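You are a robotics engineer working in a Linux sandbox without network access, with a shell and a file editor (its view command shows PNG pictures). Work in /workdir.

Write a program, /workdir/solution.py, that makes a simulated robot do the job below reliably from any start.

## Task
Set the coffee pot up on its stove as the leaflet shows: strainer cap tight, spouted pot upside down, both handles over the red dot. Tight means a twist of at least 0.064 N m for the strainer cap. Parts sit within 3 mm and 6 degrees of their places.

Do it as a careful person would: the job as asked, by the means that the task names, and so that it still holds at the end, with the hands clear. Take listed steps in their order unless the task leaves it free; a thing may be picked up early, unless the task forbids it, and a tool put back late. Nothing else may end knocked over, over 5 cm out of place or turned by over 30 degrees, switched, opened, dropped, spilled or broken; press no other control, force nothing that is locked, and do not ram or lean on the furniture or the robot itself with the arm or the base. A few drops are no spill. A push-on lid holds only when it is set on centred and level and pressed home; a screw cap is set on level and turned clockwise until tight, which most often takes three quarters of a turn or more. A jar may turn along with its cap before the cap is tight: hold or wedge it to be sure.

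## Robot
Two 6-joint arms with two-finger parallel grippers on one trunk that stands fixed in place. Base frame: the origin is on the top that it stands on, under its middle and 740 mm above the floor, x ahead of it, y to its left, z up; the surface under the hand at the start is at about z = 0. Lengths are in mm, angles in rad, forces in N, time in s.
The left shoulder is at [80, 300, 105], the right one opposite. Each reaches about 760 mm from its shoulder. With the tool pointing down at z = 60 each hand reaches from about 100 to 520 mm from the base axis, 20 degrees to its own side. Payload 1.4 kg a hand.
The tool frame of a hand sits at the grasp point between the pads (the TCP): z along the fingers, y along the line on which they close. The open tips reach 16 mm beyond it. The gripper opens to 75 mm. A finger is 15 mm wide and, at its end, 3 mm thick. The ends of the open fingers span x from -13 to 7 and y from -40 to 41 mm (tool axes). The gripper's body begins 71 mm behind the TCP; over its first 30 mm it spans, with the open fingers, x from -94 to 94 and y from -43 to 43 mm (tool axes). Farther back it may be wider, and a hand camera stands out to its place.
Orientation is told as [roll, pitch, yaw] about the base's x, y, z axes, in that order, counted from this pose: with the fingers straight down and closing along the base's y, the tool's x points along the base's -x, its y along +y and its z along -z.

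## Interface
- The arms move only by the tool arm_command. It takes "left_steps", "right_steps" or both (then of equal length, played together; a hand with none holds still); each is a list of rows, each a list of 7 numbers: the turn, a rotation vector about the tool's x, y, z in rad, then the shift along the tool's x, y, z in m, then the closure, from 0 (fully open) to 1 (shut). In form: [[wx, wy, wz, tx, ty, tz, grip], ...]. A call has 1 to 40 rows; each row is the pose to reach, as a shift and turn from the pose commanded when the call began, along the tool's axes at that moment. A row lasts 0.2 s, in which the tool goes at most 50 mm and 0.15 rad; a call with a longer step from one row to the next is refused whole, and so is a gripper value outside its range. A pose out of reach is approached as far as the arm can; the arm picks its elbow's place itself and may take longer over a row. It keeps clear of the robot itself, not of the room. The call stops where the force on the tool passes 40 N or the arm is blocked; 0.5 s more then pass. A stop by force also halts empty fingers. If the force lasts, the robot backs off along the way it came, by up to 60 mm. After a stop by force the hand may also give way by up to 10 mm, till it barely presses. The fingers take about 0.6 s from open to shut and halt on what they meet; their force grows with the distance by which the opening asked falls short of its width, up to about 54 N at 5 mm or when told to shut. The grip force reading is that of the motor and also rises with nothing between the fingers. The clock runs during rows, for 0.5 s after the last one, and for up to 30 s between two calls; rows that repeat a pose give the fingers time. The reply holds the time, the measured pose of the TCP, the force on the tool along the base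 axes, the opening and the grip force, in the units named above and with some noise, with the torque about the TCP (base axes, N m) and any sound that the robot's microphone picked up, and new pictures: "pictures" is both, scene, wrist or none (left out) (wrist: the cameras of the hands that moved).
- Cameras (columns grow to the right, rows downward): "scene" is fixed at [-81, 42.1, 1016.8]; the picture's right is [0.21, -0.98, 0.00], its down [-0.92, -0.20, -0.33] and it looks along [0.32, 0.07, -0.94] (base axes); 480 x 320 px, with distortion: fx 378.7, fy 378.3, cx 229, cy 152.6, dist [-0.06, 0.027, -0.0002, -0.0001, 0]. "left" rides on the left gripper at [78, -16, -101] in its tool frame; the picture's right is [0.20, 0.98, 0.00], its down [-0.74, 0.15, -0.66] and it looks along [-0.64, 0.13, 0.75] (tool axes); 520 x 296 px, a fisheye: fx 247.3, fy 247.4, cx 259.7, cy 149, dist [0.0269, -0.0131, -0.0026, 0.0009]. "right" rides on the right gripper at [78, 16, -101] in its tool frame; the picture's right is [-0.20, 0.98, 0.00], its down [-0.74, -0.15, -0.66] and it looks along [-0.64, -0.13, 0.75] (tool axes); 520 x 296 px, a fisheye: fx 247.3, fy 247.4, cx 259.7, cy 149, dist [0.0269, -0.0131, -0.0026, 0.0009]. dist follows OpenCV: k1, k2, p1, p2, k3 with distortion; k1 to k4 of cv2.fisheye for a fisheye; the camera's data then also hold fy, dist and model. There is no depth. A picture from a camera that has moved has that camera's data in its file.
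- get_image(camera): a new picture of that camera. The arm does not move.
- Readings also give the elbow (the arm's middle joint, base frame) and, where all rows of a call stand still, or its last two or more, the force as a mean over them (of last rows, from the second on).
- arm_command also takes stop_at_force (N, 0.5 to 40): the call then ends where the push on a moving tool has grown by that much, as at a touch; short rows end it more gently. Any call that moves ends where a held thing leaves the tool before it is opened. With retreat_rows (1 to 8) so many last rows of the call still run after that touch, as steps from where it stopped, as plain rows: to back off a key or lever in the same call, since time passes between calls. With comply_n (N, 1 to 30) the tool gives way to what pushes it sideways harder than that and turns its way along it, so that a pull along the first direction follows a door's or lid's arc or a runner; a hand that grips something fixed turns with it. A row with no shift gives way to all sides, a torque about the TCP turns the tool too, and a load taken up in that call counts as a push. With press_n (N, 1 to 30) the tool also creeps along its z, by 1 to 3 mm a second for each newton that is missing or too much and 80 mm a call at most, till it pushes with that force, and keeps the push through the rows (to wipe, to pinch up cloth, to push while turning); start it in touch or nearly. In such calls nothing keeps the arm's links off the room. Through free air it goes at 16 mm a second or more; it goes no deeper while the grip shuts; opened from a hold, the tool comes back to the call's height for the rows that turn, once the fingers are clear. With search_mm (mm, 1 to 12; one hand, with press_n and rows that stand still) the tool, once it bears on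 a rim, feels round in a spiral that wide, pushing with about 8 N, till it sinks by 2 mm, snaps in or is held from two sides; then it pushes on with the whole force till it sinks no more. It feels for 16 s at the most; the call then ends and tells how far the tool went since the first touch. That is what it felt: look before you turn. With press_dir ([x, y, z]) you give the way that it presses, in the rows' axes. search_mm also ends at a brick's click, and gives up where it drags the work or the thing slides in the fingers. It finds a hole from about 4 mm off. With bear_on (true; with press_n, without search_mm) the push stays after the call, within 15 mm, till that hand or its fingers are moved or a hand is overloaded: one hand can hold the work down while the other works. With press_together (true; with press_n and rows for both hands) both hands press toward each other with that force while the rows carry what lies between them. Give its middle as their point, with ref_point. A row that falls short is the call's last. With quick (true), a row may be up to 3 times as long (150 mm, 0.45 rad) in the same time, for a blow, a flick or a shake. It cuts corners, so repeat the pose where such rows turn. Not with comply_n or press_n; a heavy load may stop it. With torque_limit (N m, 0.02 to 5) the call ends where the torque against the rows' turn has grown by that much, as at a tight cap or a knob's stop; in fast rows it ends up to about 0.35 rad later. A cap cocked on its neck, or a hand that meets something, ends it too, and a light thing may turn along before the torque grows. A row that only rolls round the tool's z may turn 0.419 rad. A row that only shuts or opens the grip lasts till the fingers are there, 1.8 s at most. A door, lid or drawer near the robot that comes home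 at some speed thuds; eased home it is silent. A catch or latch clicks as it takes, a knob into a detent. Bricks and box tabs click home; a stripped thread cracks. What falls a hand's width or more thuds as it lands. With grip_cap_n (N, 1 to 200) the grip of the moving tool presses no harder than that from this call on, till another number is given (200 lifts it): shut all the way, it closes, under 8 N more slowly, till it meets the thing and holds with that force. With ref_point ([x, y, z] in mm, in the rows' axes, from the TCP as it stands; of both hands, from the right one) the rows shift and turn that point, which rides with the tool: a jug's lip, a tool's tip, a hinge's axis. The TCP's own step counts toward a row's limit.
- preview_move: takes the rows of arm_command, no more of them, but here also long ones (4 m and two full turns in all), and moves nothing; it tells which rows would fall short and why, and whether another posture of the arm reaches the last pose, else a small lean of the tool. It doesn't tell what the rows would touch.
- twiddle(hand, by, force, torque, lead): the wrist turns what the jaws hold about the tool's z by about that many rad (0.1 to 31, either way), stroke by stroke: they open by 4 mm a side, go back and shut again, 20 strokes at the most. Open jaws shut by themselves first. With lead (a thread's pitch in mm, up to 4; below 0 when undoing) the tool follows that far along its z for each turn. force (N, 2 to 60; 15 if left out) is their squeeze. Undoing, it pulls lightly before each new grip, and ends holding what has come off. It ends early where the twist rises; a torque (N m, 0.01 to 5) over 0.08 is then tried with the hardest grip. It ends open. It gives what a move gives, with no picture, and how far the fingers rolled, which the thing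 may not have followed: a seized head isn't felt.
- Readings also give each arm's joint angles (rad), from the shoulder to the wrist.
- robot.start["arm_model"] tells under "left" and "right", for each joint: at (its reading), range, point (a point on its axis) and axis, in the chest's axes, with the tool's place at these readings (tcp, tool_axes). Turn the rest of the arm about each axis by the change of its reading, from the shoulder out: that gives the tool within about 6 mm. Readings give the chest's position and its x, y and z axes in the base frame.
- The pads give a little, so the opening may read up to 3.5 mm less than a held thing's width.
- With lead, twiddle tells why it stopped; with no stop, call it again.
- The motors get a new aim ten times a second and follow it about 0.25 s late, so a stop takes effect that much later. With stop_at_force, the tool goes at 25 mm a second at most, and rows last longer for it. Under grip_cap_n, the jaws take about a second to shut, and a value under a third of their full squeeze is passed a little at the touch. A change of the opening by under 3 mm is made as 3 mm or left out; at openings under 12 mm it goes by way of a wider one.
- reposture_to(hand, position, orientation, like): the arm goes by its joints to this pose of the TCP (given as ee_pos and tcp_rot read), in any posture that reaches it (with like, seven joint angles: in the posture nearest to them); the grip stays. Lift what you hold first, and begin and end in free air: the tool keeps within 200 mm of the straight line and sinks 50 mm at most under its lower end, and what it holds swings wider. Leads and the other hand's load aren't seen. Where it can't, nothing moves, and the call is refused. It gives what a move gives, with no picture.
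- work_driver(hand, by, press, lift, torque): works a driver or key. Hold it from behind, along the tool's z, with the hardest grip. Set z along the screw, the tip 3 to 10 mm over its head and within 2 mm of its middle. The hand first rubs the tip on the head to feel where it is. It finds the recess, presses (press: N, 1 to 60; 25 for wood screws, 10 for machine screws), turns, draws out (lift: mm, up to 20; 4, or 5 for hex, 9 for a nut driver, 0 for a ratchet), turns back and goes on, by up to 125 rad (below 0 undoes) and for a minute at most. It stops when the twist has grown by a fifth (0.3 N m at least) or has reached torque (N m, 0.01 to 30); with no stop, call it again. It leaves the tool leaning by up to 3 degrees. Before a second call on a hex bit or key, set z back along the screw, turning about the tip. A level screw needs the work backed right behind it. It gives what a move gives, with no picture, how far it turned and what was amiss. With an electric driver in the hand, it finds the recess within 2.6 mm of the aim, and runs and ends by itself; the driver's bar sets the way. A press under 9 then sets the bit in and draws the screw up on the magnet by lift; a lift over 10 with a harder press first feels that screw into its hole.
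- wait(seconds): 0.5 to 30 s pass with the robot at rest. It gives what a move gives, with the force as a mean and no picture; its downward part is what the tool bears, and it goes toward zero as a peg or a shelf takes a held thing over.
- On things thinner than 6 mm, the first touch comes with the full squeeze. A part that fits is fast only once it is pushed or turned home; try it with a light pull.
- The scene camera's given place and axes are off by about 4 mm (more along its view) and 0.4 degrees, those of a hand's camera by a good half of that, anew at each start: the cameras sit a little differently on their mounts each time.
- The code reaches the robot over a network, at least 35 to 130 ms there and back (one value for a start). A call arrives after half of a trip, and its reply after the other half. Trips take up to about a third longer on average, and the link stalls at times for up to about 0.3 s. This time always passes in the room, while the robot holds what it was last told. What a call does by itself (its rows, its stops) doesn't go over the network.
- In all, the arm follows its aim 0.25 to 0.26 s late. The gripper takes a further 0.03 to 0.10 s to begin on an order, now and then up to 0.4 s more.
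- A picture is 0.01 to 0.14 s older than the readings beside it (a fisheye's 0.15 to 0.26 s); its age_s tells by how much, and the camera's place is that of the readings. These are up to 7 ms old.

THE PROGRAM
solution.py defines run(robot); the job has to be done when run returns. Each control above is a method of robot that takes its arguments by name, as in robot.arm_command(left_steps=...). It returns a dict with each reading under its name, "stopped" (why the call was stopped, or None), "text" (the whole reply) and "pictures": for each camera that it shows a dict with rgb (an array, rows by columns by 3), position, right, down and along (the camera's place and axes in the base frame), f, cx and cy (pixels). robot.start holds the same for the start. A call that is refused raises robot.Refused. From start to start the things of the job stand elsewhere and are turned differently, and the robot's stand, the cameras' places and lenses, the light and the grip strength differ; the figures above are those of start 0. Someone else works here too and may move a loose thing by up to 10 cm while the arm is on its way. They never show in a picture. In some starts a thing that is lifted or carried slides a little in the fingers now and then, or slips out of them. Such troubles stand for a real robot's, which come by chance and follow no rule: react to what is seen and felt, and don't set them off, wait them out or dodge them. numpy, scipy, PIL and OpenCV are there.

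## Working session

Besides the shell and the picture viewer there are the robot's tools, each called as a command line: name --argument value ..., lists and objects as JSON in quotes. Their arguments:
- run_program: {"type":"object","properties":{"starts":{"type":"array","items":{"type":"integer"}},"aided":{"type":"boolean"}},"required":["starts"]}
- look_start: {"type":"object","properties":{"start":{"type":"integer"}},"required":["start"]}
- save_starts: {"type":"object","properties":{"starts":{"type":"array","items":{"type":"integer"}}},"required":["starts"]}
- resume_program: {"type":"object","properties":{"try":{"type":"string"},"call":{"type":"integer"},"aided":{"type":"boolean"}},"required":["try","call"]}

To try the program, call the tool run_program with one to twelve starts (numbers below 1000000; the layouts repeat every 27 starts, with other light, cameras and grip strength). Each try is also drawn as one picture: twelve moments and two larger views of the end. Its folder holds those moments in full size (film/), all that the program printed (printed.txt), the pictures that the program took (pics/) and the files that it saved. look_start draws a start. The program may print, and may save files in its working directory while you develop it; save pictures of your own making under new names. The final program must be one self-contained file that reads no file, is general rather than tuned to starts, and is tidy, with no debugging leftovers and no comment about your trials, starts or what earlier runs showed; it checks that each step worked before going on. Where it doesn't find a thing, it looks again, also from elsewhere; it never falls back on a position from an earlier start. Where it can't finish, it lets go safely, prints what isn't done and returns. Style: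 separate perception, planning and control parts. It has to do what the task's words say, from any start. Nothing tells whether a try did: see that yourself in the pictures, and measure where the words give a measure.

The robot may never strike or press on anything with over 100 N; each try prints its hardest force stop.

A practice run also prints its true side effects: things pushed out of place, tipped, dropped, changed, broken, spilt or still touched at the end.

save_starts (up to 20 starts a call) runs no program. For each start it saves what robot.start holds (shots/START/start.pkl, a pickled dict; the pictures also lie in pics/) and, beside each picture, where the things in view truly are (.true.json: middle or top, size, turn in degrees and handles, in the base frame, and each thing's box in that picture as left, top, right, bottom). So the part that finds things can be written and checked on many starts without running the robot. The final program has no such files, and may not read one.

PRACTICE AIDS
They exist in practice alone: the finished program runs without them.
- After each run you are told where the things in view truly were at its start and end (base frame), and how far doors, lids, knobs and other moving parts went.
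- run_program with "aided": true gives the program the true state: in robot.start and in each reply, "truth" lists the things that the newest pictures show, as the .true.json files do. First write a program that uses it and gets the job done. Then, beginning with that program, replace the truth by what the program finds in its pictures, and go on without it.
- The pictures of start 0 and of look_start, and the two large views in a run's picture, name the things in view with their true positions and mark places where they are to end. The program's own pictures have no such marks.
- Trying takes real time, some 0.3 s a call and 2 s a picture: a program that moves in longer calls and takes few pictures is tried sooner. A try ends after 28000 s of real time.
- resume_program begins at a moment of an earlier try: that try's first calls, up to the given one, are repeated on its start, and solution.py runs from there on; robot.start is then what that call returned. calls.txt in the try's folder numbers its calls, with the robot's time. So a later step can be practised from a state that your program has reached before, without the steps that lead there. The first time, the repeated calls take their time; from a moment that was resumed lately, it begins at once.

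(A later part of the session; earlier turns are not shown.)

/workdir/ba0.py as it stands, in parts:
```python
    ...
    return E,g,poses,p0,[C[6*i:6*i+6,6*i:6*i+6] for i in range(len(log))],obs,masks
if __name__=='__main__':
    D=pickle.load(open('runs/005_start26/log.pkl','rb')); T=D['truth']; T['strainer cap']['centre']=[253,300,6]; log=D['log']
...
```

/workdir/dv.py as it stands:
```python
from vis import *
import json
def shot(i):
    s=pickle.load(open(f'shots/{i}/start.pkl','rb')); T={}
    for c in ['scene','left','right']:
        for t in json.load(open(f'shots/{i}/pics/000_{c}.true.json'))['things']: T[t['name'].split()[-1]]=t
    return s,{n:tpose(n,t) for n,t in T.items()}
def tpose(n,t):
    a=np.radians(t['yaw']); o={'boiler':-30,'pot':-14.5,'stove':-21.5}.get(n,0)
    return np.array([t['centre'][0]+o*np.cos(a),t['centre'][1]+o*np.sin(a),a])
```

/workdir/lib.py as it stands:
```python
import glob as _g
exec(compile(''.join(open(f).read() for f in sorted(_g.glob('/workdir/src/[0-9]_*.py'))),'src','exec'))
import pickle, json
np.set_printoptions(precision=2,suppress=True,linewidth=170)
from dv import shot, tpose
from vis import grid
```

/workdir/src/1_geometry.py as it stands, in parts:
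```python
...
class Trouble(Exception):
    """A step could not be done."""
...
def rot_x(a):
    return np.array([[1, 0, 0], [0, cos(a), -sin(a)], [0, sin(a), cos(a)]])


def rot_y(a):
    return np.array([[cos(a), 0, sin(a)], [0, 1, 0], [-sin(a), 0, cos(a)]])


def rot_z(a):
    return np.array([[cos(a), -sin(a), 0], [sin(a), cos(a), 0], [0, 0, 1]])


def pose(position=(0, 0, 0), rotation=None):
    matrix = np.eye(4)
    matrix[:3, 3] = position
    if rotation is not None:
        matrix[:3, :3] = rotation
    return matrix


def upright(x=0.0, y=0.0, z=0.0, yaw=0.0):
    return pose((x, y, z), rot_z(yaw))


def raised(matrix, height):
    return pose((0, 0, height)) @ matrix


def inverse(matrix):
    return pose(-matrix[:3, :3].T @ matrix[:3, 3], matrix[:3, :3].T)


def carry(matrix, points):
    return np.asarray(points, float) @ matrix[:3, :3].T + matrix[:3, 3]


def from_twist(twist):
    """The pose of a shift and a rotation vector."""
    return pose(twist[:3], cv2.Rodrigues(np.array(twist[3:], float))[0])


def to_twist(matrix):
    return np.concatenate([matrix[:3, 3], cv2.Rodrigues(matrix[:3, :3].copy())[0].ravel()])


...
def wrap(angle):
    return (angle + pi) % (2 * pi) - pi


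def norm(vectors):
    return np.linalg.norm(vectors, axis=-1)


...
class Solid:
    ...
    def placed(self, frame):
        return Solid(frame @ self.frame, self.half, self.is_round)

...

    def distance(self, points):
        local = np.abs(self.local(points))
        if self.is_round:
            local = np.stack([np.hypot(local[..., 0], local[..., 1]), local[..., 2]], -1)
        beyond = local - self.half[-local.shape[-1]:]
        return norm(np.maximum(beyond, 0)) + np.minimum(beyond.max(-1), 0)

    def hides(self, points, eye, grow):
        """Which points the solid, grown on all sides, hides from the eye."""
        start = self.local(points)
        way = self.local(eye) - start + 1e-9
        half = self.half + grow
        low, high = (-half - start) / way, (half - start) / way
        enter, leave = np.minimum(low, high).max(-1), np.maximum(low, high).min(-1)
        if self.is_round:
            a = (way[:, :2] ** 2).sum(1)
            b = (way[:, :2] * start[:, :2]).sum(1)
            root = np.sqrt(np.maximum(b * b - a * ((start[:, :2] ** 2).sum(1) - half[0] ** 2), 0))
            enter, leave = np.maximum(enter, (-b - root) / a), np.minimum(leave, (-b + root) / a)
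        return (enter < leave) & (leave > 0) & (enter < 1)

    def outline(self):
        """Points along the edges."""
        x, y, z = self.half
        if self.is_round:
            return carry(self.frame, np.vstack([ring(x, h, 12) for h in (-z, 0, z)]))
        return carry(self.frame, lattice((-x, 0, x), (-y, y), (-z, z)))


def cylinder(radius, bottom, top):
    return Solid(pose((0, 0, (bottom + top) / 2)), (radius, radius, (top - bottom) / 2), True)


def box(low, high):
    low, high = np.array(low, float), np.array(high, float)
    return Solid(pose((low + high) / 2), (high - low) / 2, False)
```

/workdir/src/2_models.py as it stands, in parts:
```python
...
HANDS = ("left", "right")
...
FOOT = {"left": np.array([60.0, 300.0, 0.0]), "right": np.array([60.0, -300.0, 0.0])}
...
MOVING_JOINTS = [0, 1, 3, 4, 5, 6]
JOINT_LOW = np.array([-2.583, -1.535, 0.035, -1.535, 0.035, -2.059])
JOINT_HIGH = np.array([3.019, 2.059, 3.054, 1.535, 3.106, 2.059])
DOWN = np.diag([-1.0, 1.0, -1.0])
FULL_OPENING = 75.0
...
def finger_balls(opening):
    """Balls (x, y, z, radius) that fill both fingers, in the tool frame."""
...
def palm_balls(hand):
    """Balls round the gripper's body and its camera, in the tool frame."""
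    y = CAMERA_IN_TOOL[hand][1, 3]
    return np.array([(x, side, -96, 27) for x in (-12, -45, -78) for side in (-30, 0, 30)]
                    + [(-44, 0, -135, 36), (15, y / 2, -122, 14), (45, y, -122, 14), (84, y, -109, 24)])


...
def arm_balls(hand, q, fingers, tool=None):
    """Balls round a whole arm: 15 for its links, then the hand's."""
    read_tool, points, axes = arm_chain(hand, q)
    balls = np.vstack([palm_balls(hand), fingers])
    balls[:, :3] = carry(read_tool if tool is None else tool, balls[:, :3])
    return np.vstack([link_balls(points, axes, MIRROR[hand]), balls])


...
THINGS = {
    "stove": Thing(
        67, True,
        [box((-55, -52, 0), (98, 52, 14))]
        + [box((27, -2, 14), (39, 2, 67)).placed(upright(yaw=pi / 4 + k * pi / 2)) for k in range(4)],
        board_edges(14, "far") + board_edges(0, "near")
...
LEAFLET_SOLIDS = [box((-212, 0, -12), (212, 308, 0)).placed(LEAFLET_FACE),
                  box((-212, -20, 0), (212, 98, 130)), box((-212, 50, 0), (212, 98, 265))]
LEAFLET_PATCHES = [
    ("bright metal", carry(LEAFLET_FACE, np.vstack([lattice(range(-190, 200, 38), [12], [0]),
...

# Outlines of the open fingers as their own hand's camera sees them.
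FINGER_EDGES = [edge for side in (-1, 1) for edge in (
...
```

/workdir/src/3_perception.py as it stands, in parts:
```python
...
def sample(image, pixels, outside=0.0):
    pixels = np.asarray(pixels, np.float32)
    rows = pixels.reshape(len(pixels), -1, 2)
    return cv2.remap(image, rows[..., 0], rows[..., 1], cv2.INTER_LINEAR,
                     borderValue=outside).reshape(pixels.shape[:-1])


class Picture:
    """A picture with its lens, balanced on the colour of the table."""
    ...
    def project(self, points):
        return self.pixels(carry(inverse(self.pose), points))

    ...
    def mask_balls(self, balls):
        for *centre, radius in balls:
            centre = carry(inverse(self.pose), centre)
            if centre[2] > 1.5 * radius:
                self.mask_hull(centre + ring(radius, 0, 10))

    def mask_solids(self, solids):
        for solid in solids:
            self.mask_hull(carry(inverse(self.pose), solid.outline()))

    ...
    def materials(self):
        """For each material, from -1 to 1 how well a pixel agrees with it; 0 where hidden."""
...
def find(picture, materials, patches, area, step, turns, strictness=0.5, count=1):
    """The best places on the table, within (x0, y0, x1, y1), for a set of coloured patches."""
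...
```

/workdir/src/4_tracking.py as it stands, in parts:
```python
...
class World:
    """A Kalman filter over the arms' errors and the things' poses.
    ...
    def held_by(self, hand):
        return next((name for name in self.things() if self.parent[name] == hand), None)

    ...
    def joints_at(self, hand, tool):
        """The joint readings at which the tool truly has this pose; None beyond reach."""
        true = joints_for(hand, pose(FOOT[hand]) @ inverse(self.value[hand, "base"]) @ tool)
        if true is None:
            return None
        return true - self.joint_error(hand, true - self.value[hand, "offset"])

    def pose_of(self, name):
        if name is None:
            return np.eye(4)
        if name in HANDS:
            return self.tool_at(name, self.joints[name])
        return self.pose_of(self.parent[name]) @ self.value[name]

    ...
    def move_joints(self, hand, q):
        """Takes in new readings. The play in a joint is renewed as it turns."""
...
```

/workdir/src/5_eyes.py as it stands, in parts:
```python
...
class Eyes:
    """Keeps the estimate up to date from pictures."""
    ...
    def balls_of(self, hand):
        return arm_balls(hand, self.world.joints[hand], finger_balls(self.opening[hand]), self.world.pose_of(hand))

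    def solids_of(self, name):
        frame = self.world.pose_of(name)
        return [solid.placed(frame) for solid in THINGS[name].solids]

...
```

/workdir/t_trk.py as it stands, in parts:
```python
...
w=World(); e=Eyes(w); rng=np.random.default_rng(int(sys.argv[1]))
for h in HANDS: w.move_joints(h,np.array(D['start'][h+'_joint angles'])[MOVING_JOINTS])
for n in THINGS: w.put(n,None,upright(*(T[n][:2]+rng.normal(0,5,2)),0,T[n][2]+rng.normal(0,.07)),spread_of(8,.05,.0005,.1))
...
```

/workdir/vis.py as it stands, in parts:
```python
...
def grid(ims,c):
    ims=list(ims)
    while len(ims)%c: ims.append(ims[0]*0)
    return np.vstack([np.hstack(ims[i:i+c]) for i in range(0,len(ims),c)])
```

View /workdir/v/a.png

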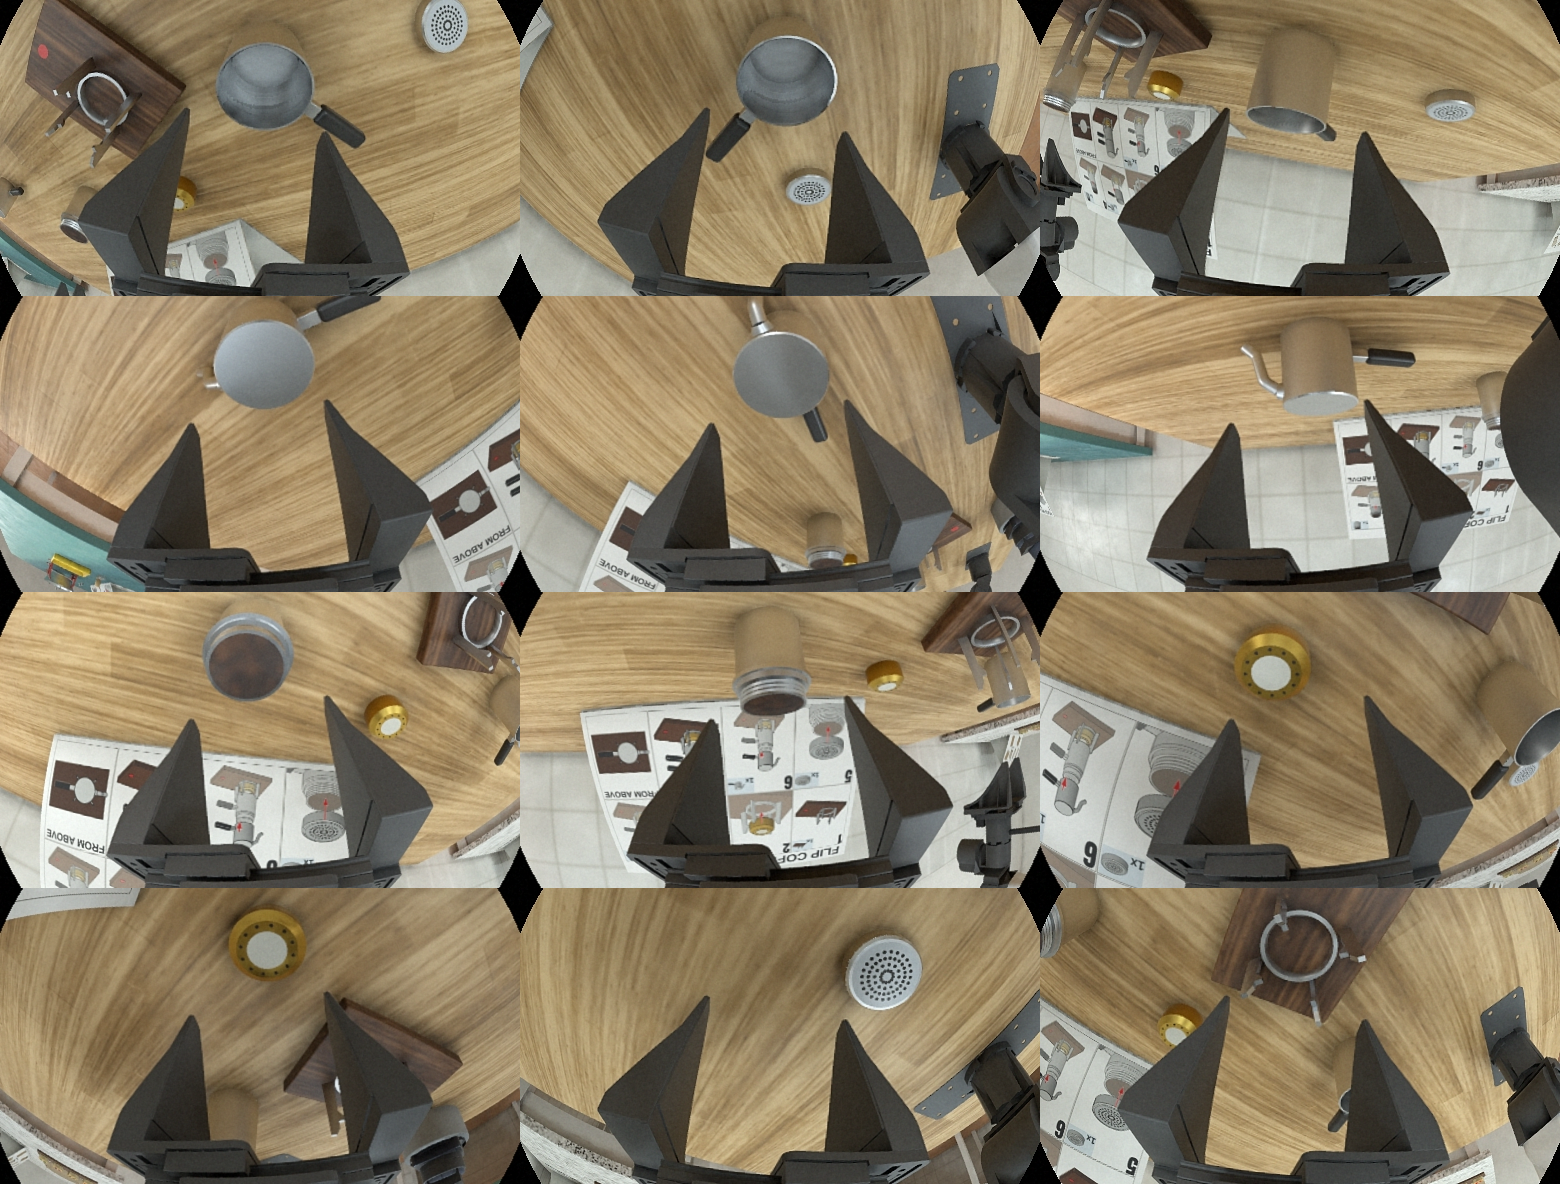

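```bash
cd /workdir && python3 - <<'EOF'
p='src/1_geometry.py'; s=open(p).read()
a=s.index('    def distance(self, points):'); b=s.index('    def hides(')
s=s[:a]+s[b:]
s=s.replace('''def cylinder(radius, bottom, top):''','''class SolidSet:
    """Many solids, for quick distances."""

    def __init__(self, solids):
        self.frames = np.array([solid.frame for solid in solids])
        self.halves = np.array([solid.half for solid in solids])
        self.is_round = np.array([solid.is_round for solid in solids])

    def distances(self, points):
        """From each solid (rows) to each point (columns); below zero inside."""
        local = np.abs((points - self.frames[:, None, :3, 3]) @ self.frames[:, :3, :3])
        local[self.is_round, :, 0] = norm(local[self.is_round, :, :2])
        local[self.is_round, :, 1] = 0
        beyond = local - self.halves[:, None]
        return norm(np.maximum(beyond, 0)) + np.minimum(beyond.max(-1), 0)


def cylinder(radius, bottom, top):''')
open(p,'w').write(s)
p='src/2_models.py'; s=open(p).read()
a=s.index('# Outlines of the open fingers')
s=s[:a]+'''# How a part goes on: its seat above the stove's foot, and the height above the seat at which it
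# first meets what it goes into. How it is held: the width there, the height of the finger ends
# above its foot, how far behind them its axis passes, and the lean of the hand that suits it best.
Part = namedtuple("Part", "seat entry width tip_height depth lean")
PARTS = {
    "burner": Part(14, 53, 44, 11, 5, 0.38),
    "boiler": Part(55, 12, 56, 32, 10, 0.1),
    "basket": Part(64, 51, 47, 56, 5, 0.1),
    "cap": Part(121.5, 10, 51, 3, 5, 0.0),
    "pot": Part(118, 17, 56, 30, 10, 0.1),
}


'''
s=s.replace('''LEAFLET_PATCHES = [''','''WALL = box((-450, 115, 0), (450, 400, 900))
LEAFLET_PATCHES = [''')
open(p,'w').write(s)
EOF
cat > src/6_planning.py <<'EOF'
# ======================================================================================
# Planning
# ======================================================================================

JOINT_MARGIN = 0.04
ROUTE_MARGIN = 12.0
LEANS = (-0.15, 0.0, 0.12, 0.25, 0.38, 0.52, 0.68, 0.85)
TURNS = np.arange(36) * 2 * pi / 36

# hold: the tool's pose in the part's frame. goal: where the part goes.
Transfer = namedtuple("Transfer", "merit hand hold goal")


def stance(position, yaw, lean, bank=0.0):
    """A pose of the tool. With lean, the camera's side is lower and the fingers point ahead."""
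    return pose(position, rot_z(yaw) @ rot_y(-lean) @ rot_x(bank) @ DOWN)


def to_polar(hand, tool):
    """Swing, radius, height, yaw from the radius, lean and bank, round the arm's foot."""
    x, y, z = tool[:3, 3] - FOOT[hand]
    axes, swing = tool[:3, :3] @ DOWN, atan2(y, x)
    return np.array([swing, hypot(x, y), z, wrap(atan2(axes[1, 0], axes[0, 0]) - swing),
                     asin(axes[2, 0]), atan2(axes[2, 1], axes[2, 2])])


def from_polar(hand, polar):
    swing, radius, z, yaw, lean, bank = polar
    return stance(FOOT[hand] + (radius * cos(swing), radius * sin(swing), z), swing + yaw, lean, bank)


def backed_off(tool, distance):
    return tool @ pose((0, 0, -distance))


def straight_line(start, end, step=6.0):
    """Poses from one to another, without the first."""
    twist = to_twist(inverse(start) @ end)
    count = int(max(norm(twist[:3]), 150 * norm(twist[3:])) / step) + 1
    return [start @ from_twist(twist * k / count) for k in range(1, count + 1)]


def hold_on(name, turn, lean):
    """The tool's pose in the frame of a part that it holds."""
    part = PARTS[name]
    height = part.tip_height + part.depth * cos(lean) + 5.5 * abs(sin(lean))
    return stance((0, 0, height), turn, lean) @ pose((-1, 0, part.depth - 15.5))


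class Space:
    """What one arm, with what it holds, has to keep clear of."""

    def __init__(self, eyes, hand, opening=None, without=()):
        world = self.world = eyes.world
        self.hand = hand
        self.fingers = finger_balls(eyes.opening[hand] if opening is None else opening)
        held = world.held_by(hand)
        self.load = np.zeros((0, 3)) if held is None or held in without else np.vstack(
            [solid.placed(world.value[held]).outline() for solid in THINGS[held].solids])
        things = [solid for name in world.things() if name != held and name not in without
                  for solid in eyes.solids_of(name)]
        self.solids = SolidSet(things + eyes.fixtures)
        self.berths = np.array([0] * len(things) + [12] * len(eyes.fixtures))[:, None]
        self.other_arm = None

    def mind_other_arm(self, eyes):
        self.other_arm = eyes.balls_of(other_hand(self.hand))
        return self

    def joints(self, tool, margin=JOINT_MARGIN):
        q = self.world.joints_at(self.hand, tool)
        return q if q is not None and (q > JOINT_LOW + margin).all() and (q < JOINT_HIGH - margin).all() else None

    def clearance(self, tool, extra=None, over_table=True):
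        """The least gap at a pose of the tool, in mm; far below zero if the arm cannot get there."""
        q = self.joints(tool)
        if q is None:
            return -1000.0
        balls = arm_balls(self.hand, q, self.fingers, tool)
        balls = np.vstack([balls, np.column_stack([carry(tool, self.load), np.zeros(len(self.load))])])
        links, moving, hand = balls[:7], balls[2:], balls[13:]
        gaps = [(self.solids.distances(moving[:, :3]) - self.berths - moving[:, 3]).min(),
                ball_gap(links, hand) - 10]
        if over_table:
            gaps.append((hand[:, 2] - hand[:, 3]).min())
        if extra is not None:
            gaps.append((extra.distances(hand[:, :3]) - hand[:, 3]).min())
        if self.other_arm is not None:
            gaps.append(ball_gap(moving, self.other_arm) - 20)
        return min(gaps)

    def lowest_point(self, tool):
        return carry(tool, np.vstack([self.load, self.fingers[:, :3]]))[:, 2].min()

    def leg(self, start, end, margins):
        """The poses between two polar ones, or None if they come nearer to something than the margins."""
        scale = np.array([(start[1] + end[1]) / 2, 1, 1, 110, 150, 150])
        length = norm((end - start) * scale)
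        count = int(length / 12) + 1
        tools = [from_polar(self.hand, start + (end - start) * k / count) for k in range(1, count + 1)]
        for k in sorted(range(count - 1), key=lambda k: k % 4):
            gone = length * (k + 1) / count
            if self.clearance(tools[k]) < min(margins[0] + gone / 6, margins[1] + (length - gone) / 6, margins[2]):
                return None
        return tools

    def drawn_in(self, polar):
        """The polar pose, drawn toward the arm's foot until it is in reach."""
        for radius in np.arange(polar[1], min(polar[1], 150) - 1, -15):
            candidate = np.concatenate([polar[:1], [radius], polar[2:]])
            if self.joints(from_polar(self.hand, candidate), 2 * JOINT_MARGIN) is not None:
                return candidate
        return polar

    def detours(self, start, end):
        """Lists of poses to go by: over the loose things first, then lower, higher and at random."""
        hang = max(polar[2] - self.lowest_point(from_polar(self.hand, polar)) for polar in (start, end))
        is_near = norm(from_polar(self.hand, start)[:3, 3] - from_polar(self.hand, end)[:3, 3]) < 70
        if is_near or min(start[2], end[2]) - hang > 80:
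            yield []
        for floor in (85, 110, 150, 60, 200, 30):
            yield [self.drawn_in(np.concatenate([polar[:2], [max(polar[2], floor + hang)], polar[3:]]))
                   for polar in (start, end)]
        yield []
        random = np.random.default_rng(0)
        loose = 0 if len(self.load) else 0.3
        for _ in range(250):
            vias = [start + (end - start) * share + random.normal(size=6) * (0.15, 60, 0, 0.4, loose, 0)
                    for share in sorted(random.uniform(-0.1, 1.1, random.integers(1, 4)))]
            for via in vias:
                via[1], via[2] = max(via[1], 130), random.uniform(30, 230) + hang
            yield [self.drawn_in(via) for via in vias]

    def route(self, start, end, margin=ROUTE_MARGIN):
        """Poses of the tool that lead from one pose to another, keeping a held part level."""
        ends = [to_polar(self.hand, start), to_polar(self.hand, end)]
        first, last = (min(max(self.clearance(tool), 0) - 1, margin) for tool in (start, end))
        for vias in self.detours(*ends):
            if any(self.clearance(from_polar(self.hand, via)) < min(first, last) for via in vias):
                continue
            stops, tools = [ends[0], *vias, ends[1]], []
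            for k in range(len(stops) - 1):
                leg = self.leg(stops[k], stops[k + 1], (first if k < 2 else margin,
                                                        last if k >= len(stops) - 3 else margin, margin))
                if leg is None:
                    break
                tools += leg
            else:
                return tools
        raise Trouble(f"the {self.hand} arm finds no clear way")


def other_hand(hand):
    return HANDS[hand == HANDS[0]]


def ball_gap(some, others):
    return (norm(some[:, None, :3] - others[:, :3]) - some[:, None, 3] - others[:, 3]).min()


def views_of(space, point, margin):
    """Poses from which the hand's camera sees a point from above, each with its yaw from the radius."""
    swing = to_polar(space.hand, pose(point))[0]
    views = []
    for turn, lean in itertools.product(np.arange(-4, 5) * 0.4, (0.0, 0.2, 0.4, 0.6, 0.75)):
        for distance in (105, 140, 190, 250):
            tool = stance(point, swing + turn, lean) @ pose((0.3 * distance, 0, -distance))
            if tool[2, 3] > 100 and space.joints(tool, 0.1) is not None and space.clearance(tool) > margin:
                views.append((distance / 100 + 2 * lean, turn, tool))
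                break
    return views


def best_view(space, point, margin, turn=0.0):
    views = views_of(space, point, margin)
    return min(views, key=lambda view: view[0] + abs(view[1] - turn))[2] if views else None


class TransferPlanner:
    """Chooses the hand and the hold with which a part goes from its place to another."""

    HOVER, LIFT = 75.0, 25.0

    def __init__(self, eyes, name):
        self.world, self.name, self.part = eyes.world, name, PARTS[name]
        self.wide = {hand: Space(eyes, hand, FULL_OPENING, [name]) for hand in HANDS}
        self.narrow = {hand: Space(eyes, hand, self.part.width + 4, [name]) for hand in HANDS}
        self.holds = self.own_holds()

    def own_holds(self):
        """The holds that leave the part's handle and spout free, with a merit each."""
        solids = THINGS[self.name].solids
        holds = {}
        for k, lean in itertools.product(range(len(TURNS)), LEANS):
            hold = hold_on(self.name, TURNS[k], lean)
            gap = 20.0
            if THINGS[self.name].has_yaw:
                balls = np.vstack([finger_balls(self.part.width), palm_balls("left"), palm_balls("right")])
                gap = (SolidSet(solids[1:]).distances(carry(hold, balls[:, :3])) - balls[:, 3]).min()
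            if gap > 7:
                holds[k, lean] = min(gap, 16) / 2 - 12 * abs(lean - self.part.lean)
        return holds

    def merit_of(self, space, tools, least, enough):
        """Grows with the room round the hand and to the joints' ends; None if there is too little."""
        joints = [space.joints(tool, 2 * JOINT_MARGIN) for tool in tools]
        if any(q is None for q in joints):
            return None
        gap = min(space.clearance(tool, over_table=False) for tool in tools)
        palm = carry(tools[0], palm_balls(space.hand)[:, :3])[:, 2] - palm_balls(space.hand)[:, 3]
        slack = min(min((q - JOINT_LOW).min(), (JOINT_HIGH - q).min()) for q in joints)
        if gap < least or palm.min() < 8:
            return None
        return 8 * (min(gap, enough) - least) / (enough - least) + 20 * min(slack, 0.25)

    def on_table(self, hand, tool):
        return self.merit_of(self.wide[hand], [tool, backed_off(tool, self.HOVER), raised(tool, self.LIFT)], 4, 20)

    def on_stove(self, hand, tool):
        least, enough = (-6, 3) if self.name == "burner" else (-3, 1)
        return self.merit_of(self.narrow[hand], [raised(tool, 2), raised(tool, self.part.entry + 14)], least, enough)

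    def options(self, place, judge):
        """The merit of each hand and hold with the part at a place."""
        merits = {(hand, k, lean): judge(hand, place @ hold_on(self.name, TURNS[k], lean))
                  for hand in HANDS if norm(place[:2, 3] - FOOT[hand][:2]) < 680 for k, lean in self.holds}
        return {key: merit + self.holds[key[1:]] / 2 for key, merit in merits.items() if merit is not None}

    def best(self, picks, drops, goal):
        """The best transfer that both ends allow. A round part may arrive turned."""
        best = None
        for (hand, k, lean), merit in picks.items():
            for j in [k] if THINGS[self.name].has_yaw else range(len(TURNS)):
                if (hand, j, lean) in drops and (best is None or merit + drops[hand, j, lean] > best.merit):
                    best = Transfer(merit + drops[hand, j, lean], hand, hold_on(self.name, TURNS[k], lean),
                                    goal @ upright(yaw=TURNS[j] - TURNS[k]))
        return best

    def plan(self, goal, free_spots):
        """A transfer to the goal or, if no hand can do that in one go, to a spot on the way."""
        picks, drops = self.options(self.world.pose_of(self.name), self.on_table), self.options(goal, self.on_stove)
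        direct = self.best(picks, drops, goal)
        if direct is not None and direct.merit > 14:
            return direct, True
        best = (direct.merit + 6, direct, True) if direct else (-np.inf, None, False)
        for spot in free_spots():
            at_spot = {(hand, k, lean): self.on_table(hand, spot @ hold_on(self.name, TURNS[k], lean))
                       for hand, lean in {key[::2] for key in (*picks, *drops)} for k in range(len(TURNS))}
            for turn in range(0, len(TURNS), 2 if THINGS[self.name].has_yaw else len(TURNS)):
                there = {(hand, (k - turn) % len(TURNS), lean): merit
                         for (hand, k, lean), merit in at_spot.items() if merit is not None}
                first, second = self.best(picks, there, spot @ upright(yaw=TURNS[turn])), self.best(there, drops, goal)
                if first and second and min(first.merit, second.merit) > best[0]:
                    best = (min(first.merit, second.merit), first, False)
            if best[0] > 22:
                break
        if best[1] is None:
            raise Trouble(f"no hand can bring the {self.name} to the stove")
        return best[1:]


EOF
cat > t_plan.py <<'EOF'
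from lib import *
import time,sys
def setup(i):
    s,T=shot(i)
    for k in (27,54):
        if os.path.exists(f'shots/{i+k}'): T={**shot(i+k)[1],**T}
    w=World(); e=Eyes(w)
    for h in HANDS: w.move_joints(h,np.array(s[h+'_joint angles'])[MOVING_JOINTS])
    for n in THINGS: w.put(n,None,upright(*T[n][:2],0,T[n][2]),ON_TABLE)
    L=upright(*T['leaflet'][:2],0,T['leaflet'][2])
    e.fixtures=e.fixtures+[x.placed(L) for x in LEAFLET_SOLIDS+[WALL]]
    return s,T,w,e
import os
if __name__=='__main__':
  for i in range(int(sys.argv[1]),int(sys.argv[2])):
    s,T,w,e=setup(i); t0=time.time(); out='%2d st(%3d,%4d)'%(i,*T['stove'][:2])
    for n in PARTS:
        tp=TransferPlanner(e,n); goal=w.pose_of('stove')@pose((0,0,PARTS[n].seat))
        picks,drops=tp.options(w.pose_of(n),tp.on_table),tp.options(goal,tp.on_stove); b=tp.best(picks,drops,goal)
        out+=' | %s %3d/%3d '%(n[:3],len(picks),len(drops))+('%s m%2.0f l%5.2f'%(b.hand[0],b.merit,to_polar(b.hand,b.hold)[4]) if b else '--         ')
        w.put(n,'stove',pose((0,0,PARTS[n].seat)),ON_TABLE)
    print(out,'%.1fs'%(time.time()-t0),flush=True)
EOF
export OMP_NUM_THREADS=1 OPENBLAS_NUM_THREADS=1; python3 t_plan.py 0 14 > /tmp/a.txt & python3 t_plan.py 14 27 > /tmp/b.txt; wait; cat /tmp/a.txt /tmp/b.txt
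```

```text
 0 st(211,  46) | bur 176/201 l m33 l 0.38 | boi  72/130 l m32 l 0.12 | bas 131/108 l m31 l 0.38 | cap 146/171 l m31 l 0.25 | pot  91/ 41 l m26 l 0.52 3.0s
 1 st(145,  70) | bur 183/172 l m33 l 0.38 | boi 105/110 l m34 l 0.12 | bas 119/ 95 l m31 l 0.38 | cap 113/160 l m31 l 0.25 | pot 112/ 70 l m31 l 0.38 3.0s
 2 st(181,   7) | bur 192/192 r m33 l 0.38 | boi  63/122 l m31 l 0.12 | bas  91/110 l m31 l 0.38 | cap 147/176 l m31 l 0.25 | pot  58/ 44 r m27 l 0.52 2.8s
 3 st(367, 227) | bur 266/111 l m33 l 0.38 | boi  26/ 85 r m25 l 0.85 | bas  13/ 60 l m27 l 0.25 | cap 144/102 l m31 l 0.25 | pot  74/ 16 l m21 l 0.52 2.4s
 4 st(122,-119) | bur 206/151 l m33 l 0.38 | boi  94/103 l m31 l 0.38 | bas  62/ 71 l m29 l 0.38 | cap 141/126 l m29 l 0.38 | pot  83/ 15 r m23 l 0.38 2.7s
 5 st(172,  92) | bur 119/186 l m33 l 0.38 | boi  69/ 99 l m34 l 0.12 | bas 129/ 98 l m31 l 0.38 | cap 113/154 l m31 l 0.25 | pot 105/ 32 --          3.0s
 6 st(275,  -2) | bur 157/201 l m33 l 0.38 | boi  77/115 l m30 l 0.12 | bas 126/ 98 l m31 l 0.38 | cap 123/149 l m31 l 0.25 | pot  77/ 40 l m29 l 0.52 2.8s
 7 st(178, -13) | bur  99/189 r m33 l 0.38 | boi  55/125 l m34 l 0.12 | bas  48/112 r m31 l 0.38 | cap 168/181 l m31 l 0.25 | pot  91/ 49 l m27 l 0.68 3.0s
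14 st(355,-102) | bur  15/137 l m29 l 0.38 | boi  34/ 98 r m32 l 0.25 | bas  60/ 79 r m31 l 0.38 | cap 135/111 r m31 l 0.25 | pot  49/ 30 r m26 l 0.38 2.2s
15 st(218,   8) | bur 197/203 l m33 l 0.38 | boi  70/135 l m32 l 0.12 | bas  73/113 l m31 l 0.38 | cap 141/178 l m31 l 0.25 | pot  63/ 36 r m26 l 0.68 2.8s
16 st(197,-174) | bur 153/124 l m33 l 0.38 | boi  90/ 92 l m31 l 0.38 | bas  77/ 58 l m28 l 0.52 | cap 141/104 l m28 l 0.52 | pot  87/ 36 l m15 l 0.68 2.4s
17 st(352,  53) | bur  15/143 l m26 l 0.38 | boi  70/ 68 l m32 l 0.12 | bas 111/ 80 l m31 l 0.38 | cap 180/119 l m30 l 0.25 | pot  78/ 42 l m29 l 0.52 2.8s
18 st(198,  31) | bur 208/208 l m33 l 0.38 | boi  53/112 l m34 l 0.12 | bas  93/109 l m31 l 0.38 | cap   2/169 l m25 l-0.15 | pot  61/ 63 r m31 l 0.38 2.9s
19 st(194,  -9) | bur 173/188 l m33 l 0.38 | boi  85/127 l m32 l 0.12 | bas 135/112 l m31 l 0.38 | cap 158/177 l m31 l 0.25 | pot  99/ 58 r m28 l 0.38 3.3s
20 st(213,  98) | bur 196/178 l m33 l 0.38 | boi   6/116 r m23 l 0.85 | bas 127/ 97 l m31 l 0.38 | cap 144/154 l m31 l 0.25 | pot 103/ 34 l m28 l 0.38 3.0s
21 st(152,  67) | bur 134/179 l m33 l 0.38 | boi  52/117 l m34 l 0.12 | bas 141/ 97 l m31 l 0.38 | cap   0/165 --          | pot 104/ 24 r m26 l 0.52 3.0s
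22 st(278, 187) | bur 160/131 l m33 l 0.38 | boi  57/ 85 l m32 l 0.12 | bas  42/ 71 l m31 l 0.38 | cap 118/116 l m31 l 0.25 | pot 114/ 34 --          2.3s
23 st(285, -78) | bur 126/164 r m33 l 0.38 | boi  88/110 l m28 l 0.38 | bas 171/ 98 r m31 l 0.38 | cap 144/148 l m29 l 0.38 | pot  27/ 42 --          2.9s
24 st(227,  31) | bur 168/208 l m33 l 0.38 | boi  72/127 l m34 l 0.12 | bas 147/110 l m31 l 0.38 | cap 107/169 l m31 l 0.25 | pot  35/ 42 --          3.0s
25 st(239, 179) | bur  36/132 l m28 l 0.52 | boi  45/ 77 l m27 l 0.12 | bas 134/ 68 l m30 l 0.38 | cap 144/114 l m31 l 0.25 | pot 121/ 35 l m30 l 0.38 2.9s
26 st(200,  13) | bur 204/197 l m33 l 0.38 | boi 103/133 l m32 l 0.12 | bas 175/112 r m31 l 0.38 | cap 142/177 l m31 l 0.25 | pot  67/ 43 r m31 l 0.38 3.3sTraceback (most recent call last):
  File "/workdir/t_plan.py", line 16, in <module>
    s,T,w,e=setup(i); t0=time.time(); out='%2d st(%3d,%4d)'%(i,*T['stove'][:2])
            ~~~~~^^^
  File "/workdir/t_plan.py", line 10, in setup
    L=upright(*T['leaflet'][:2],0,T['leaflet'][2])
               ~^^^^^^^^^^^
KeyError: 'leaflet'
```

```bash
cd /workdir && cat > t_b.py <<'EOF'
from lib import *
ims=[]
for i in range(0,67):
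    s,T=shot(i); p=Picture(s['pictures']['scene'])
    if 'basket' not in T: continue
    for h in HANDS: p.mask_balls(arm_balls(h,np.array(s[h+'_joint angles'])[MOVING_JOINTS],finger_balls(75)))
    p.mask_solids(MAST+ARM_STANDS); M=p.materials(); x,y,_=T['basket']
    P=THINGS['basket'].patches
    f=find(p,M,[P[0],P[2]],(x-24,y-24,x+24,y+24),2,1)[0]
    if f.score<0.05: continue
    L=np.log(cv2.GaussianBlur(p.balanced,(0,0),.5)); out='%2d %.2f'%(i,f.score)
    for m,pts in P:
        uv=p.project(pts+[f.x,f.y,0]); r,g,b=[sample(np.ascontiguousarray(L[...,k]),uv) for k in range(3)]
        out+=' | %s %5.2f l%5.2f u%5.2f v%5.2f'%(m,sample(M[m],uv).mean(),g.mean(),(b-r).mean(),(r-g+.35*(b-r)).mean())
    print(out)
    uv=p.project([[f.x,f.y,66]])[0]; ims.append(cv2.resize(cv2.getRectSubPix(s['pictures']['scene']['rgb'][...,::-1].copy(),(40,40),tuple(uv)),None,fx=3,fy=3,interpolation=cv2.INTER_CUBIC))
cv2.imwrite('v/a.png',grid(ims,10))
EOF
python3 t_b.py | head -50
```

```text
 0 0.85 | brown  0.89 l-0.69 u 0.23 v 0.07 | metal -0.25 l-0.26 u 0.25 v 0.01 | wood  0.87 l-0.16 u-0.00 v-0.00
 1 0.93 | brown  0.95 l-0.84 u 0.23 v 0.07 | metal -0.18 l-0.24 u 0.27 v 0.01 | wood  0.96 l-0.11 u-0.01 v-0.00
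 2 0.62 | brown  0.60 l-0.91 u 0.23 v 0.06 | metal -0.08 l-0.49 u 0.29 v 0.01 | wood  0.72 l-0.28 u-0.02 v-0.00
 3 0.24 | brown  0.24 l-0.65 u 0.25 v 0.07 | metal -0.01 l 0.02 u 0.35 v 0.01 | wood  0.35 l 0.04 u 0.17 v 0.00
 4 0.77 | brown  0.90 l-1.08 u 0.17 v 0.07 | metal -0.35 l-0.45 u 0.19 v 0.00 | wood  0.75 l-0.27 u-0.06 v-0.01
 5 0.84 | brown  0.94 l-0.78 u 0.22 v 0.07 | metal -0.16 l-0.29 u 0.22 v 0.01 | wood  0.82 l-0.24 u-0.04 v 0.01
 6 0.92 | brown  0.94 l-0.75 u 0.26 v 0.07 | metal  0.08 l-0.11 u 0.30 v 0.01 | wood  0.96 l-0.12 u-0.03 v-0.00
 7 0.79 | brown  0.79 l-0.69 u 0.26 v 0.07 | metal  0.69 l-0.01 u 0.40 v 0.01 | wood  0.97 l-0.17 u-0.01 v 0.00
 8 0.90 | brown  0.91 l-0.73 u 0.25 v 0.08 | metal  0.64 l-0.17 u 0.39 v 0.00 | wood  0.93 l-0.22 u-0.04 v 0.00
 9 0.69 | brown  0.87 l-0.77 u 0.20 v 0.06 | metal -0.23 l-0.26 u 0.22 v 0.01 | wood  0.64 l-0.26 u-0.09 v-0.00
10 0.79 | brown  0.76 l-0.68 u 0.25 v 0.07 | metal -0.15 l-0.16 u 0.27 v 0.01 | wood  0.96 l-0.09 u-0.01 v-0.00
12 0.76 | brown  0.75 l-0.85 u 0.23 v 0.06 | metal  0.14 l-0.24 u 0.31 v-0.00 | wood  0.88 l-0.22 u-0.05 v-0.01
13 0.49 | brown  0.50 l-0.77 u 0.27 v 0.06 | metal  0.04 l-0.20 u 0.31 v 0.01 | wood  0.67 l-0.25 u-0.03 v-0.00
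14 0.19 | brown -0.02 l-0.67 u 0.26 v 0.04 | metal  0.32 l 0.01 u 0.36 v-0.01 | wood  0.96 l-0.04 u-0.00 v-0.02
15 0.06 | brown  0.00 l-0.79 u 0.47 v-0.01 | metal -0.07 l-0.75 u 0.40 v-0.01 | wood  0.25 l-0.34 u 0.31 v-0.01
16 0.52 | brown  0.74 l-0.83 u 0.20 v 0.06 | metal -0.22 l-0.33 u 0.27 v 0.01 | wood  0.48 l-0.43 u 0.17 v 0.01
17 0.69 | brown  0.85 l-0.74 u 0.23 v 0.07 | metal  0.48 l-0.12 u 0.37 v 0.00 | wood  0.64 l-0.21 u 0.11 v-0.01
18 0.72 | brown  0.71 l-0.85 u 0.23 v 0.06 | metal -0.22 l-0.24 u 0.24 v 0.01 | wood  0.99 l-0.09 u-0.01 v-0.00
19 0.65 | brown  0.67 l-0.70 u 0.25 v 0.07 | metal  0.06 l-0.19 u 0.28 v 0.01 | wood  0.68 l-0.08 u-0.01 v 0.00
20 0.82 | brown  0.90 l-0.80 u 0.23 v 0.07 | metal -0.38 l-0.33 u 0.19 v 0.02 | wood  0.82 l-0.24 u-0.04 v 0.00
21 0.83 | brown  0.83 l-0.82 u 0.25 v 0.07 | metal -0.24 l-0.25 u 0.27 v 0.02 | wood  0.93 l-0.13 u 0.04 v 0.00
22 0.06 | brown  0.00 l 0.45 u 0.54 v-0.01 | metal  0.00 l 0.33 u 0.51 v-0.01 | wood  0.24 l-0.11 u 0.38 v-0.01
23 0.82 | brown  0.82 l-0.70 u 0.25 v 0.06 | metal  0.27 l-0.16 u 0.34 v 0.00 | wood  0.98 l-0.14 u-0.01 v 0.00
24 0.72 | brown  0.74 l-0.87 u 0.21 v 0.06 | metal -0.25 l-0.33 u 0.20 v 0.01 | wood  0.73 l-0.26 u-0.07 v-0.01
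25 0.87 | brown  0.95 l-0.93 u 0.23 v 0.07 | metal -0.23 l-0.31 u 0.22 v 0.01 | wood  0.89 l-0.20 u-0.05 v-0.00
26 0.81 | brown  0.82 l-0.82 u 0.25 v 0.07 | metal -0.17 l-0.29 u 0.23 v 0.01 | wood  0.89 l-0.12 u-0.01 v-0.00
27 0.66 | brown  0.81 l-0.71 u 0.26 v 0.07 | metal -0.09 l-0.26 u 0.30 v 0.02 | wood  0.63 l-0.26 u 0.14 v 0.01
28 0.89 | brown  0.92 l-0.78 u 0.22 v 0.07 | metal  0.01 l-0.20 u 0.30 v 0.01 | wood  0.97 l-0.09 u-0.02 v-0.00
29 0.13 | brown  0.00 l-0.86 u 0.41 v-0.02 | metal -0.18 l-0.64 u 0.24 v-0.02 | wood  0.66 l-0.30 u 0.09 v-0.02
30 0.63 | brown  0.86 l-0.73 u 0.27 v 0.07 | metal -0.15 l-0.21 u 0.28 v 0.01 | wood  0.56 l-0.08 u 0.22 v 0.00
31 0.84 | brown  0.96 l-0.98 u 0.15 v 0.08 | metal -0.39 l-0.34 u 0.19 v 0.01 | wood  0.83 l-0.23 u-0.06 v 0.00
32 0.77 | brown  0.84 l-0.75 u 0.20 v 0.07 | metal -0.31 l-0.33 u 0.18 v 0.01 | wood  0.77 l-0.25 u-0.05 v-0.00
33 0.84 | brown  0.87 l-0.73 u 0.24 v 0.07 | metal  0.48 l 0.04 u 0.37 v 0.00 | wood  0.95 l-0.07 u 0.03 v 0.00
34 0.89 | brown  0.94 l-0.73 u 0.24 v 0.07 | metal  0.56 l-0.02 u 0.40 v 0.00 | wood  0.92 l-0.18 u-0.02 v 0.00
35 0.89 | brown  0.96 l-0.73 u 0.25 v 0.07 | metal -0.05 l-0.28 u 0.28 v 0.01 | wood  0.88 l-0.21 u-0.05 v 0.00
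36 0.83 | brown  0.92 l-0.77 u 0.23 v 0.07 | metal -0.18 l-0.29 u 0.26 v 0.02 | wood  0.82 l-0.22 u-0.06 v 0.00
37 0.86 | brown  0.88 l-0.72 u 0.24 v 0.08 | metal -0.25 l-0.33 u 0.26 v 0.02 | wood  0.95 l-0.17 u-0.04 v 0.00
38 0.06 | brown  0.00 l-0.00 u 0.48 v-0.01 | metal -0.03 l-0.13 u 0.37 v-0.00 | wood  0.25 l-0.10 u 0.33 v 0.00
39 0.77 | brown  0.84 l-0.85 u 0.25 v 0.07 | metal  0.47 l-0.04 u 0.37 v 0.00 | wood  0.87 l-0.21 u-0.04 v 0.01
40 0.79 | brown  0.79 l-0.68 u 0.23 v 0.06 | metal -0.27 l-0.16 u 0.25 v 0.01 | wood  0.97 l-0.07 u-0.02 v 0.00
41 0.90 | brown  0.90 l-0.73 u 0.25 v 0.07 | metal  0.38 l-0.13 u 0.36 v 0.01 | wood  0.95 l-0.14 u-0.03 v-0.00
42 0.06 | brown  0.00 l-0.80 u 0.46 v 0.00 | metal  0.00 l-0.52 u 0.32 v 0.01 | wood  0.25 l-0.67 u 0.35 v-0.00
43 0.56 | brown  0.66 l-0.77 u 0.23 v 0.06 | metal -0.23 l-0.25 u 0.27 v 0.00 | wood  0.55 l-0.21 u 0.16 v-0.00
44 0.07 | brown  0.00 l-0.77 u 0.41 v 0.01 | metal  0.15 l-0.75 u 0.43 v 0.00 | wood  0.32 l-0.45 u 0.33 v 0.01
45 0.55 | brown  0.58 l-0.82 u 0.29 v 0.06 | metal  0.18 l-0.68 u 0.31 v 0.03 | wood  0.55 l-0.24 u 0.09 v 0.01
46 0.48 | brown  0.67 l-0.80 u 0.23 v 0.09 | metal -0.16 l-0.40 u 0.24 v 0.03 | wood  0.47 l-0.31 u 0.10 v 0.02
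47 0.84 | brown  0.87 l-0.83 u 0.21 v 0.07 | metal -0.27 l-0.30 u 0.21 v 0.01 | wood  0.85 l-0.25 u-0.04 v 0.00
48 0.77 | brown  0.93 l-0.88 u 0.26 v 0.08 | metal -0.08 l-0.28 u 0.26 v 0.01 | wood  0.74 l-0.19 u-0.03 v 0.00
49 0.08 | brown  0.00 l-0.73 u 0.47 v-0.02 | metal -0.27 l-0.57 u 0.38 v-0.01 | wood  0.34 l-0.24 u 0.28 v-0.01
50 0.93 | brown  0.94 l-0.71 u 0.24 v 0.07 | metal  0.21 l-0.12 u 0.34 v 0.01 | wood  0.99 l-0.12 u-0.01 v 0.00
```

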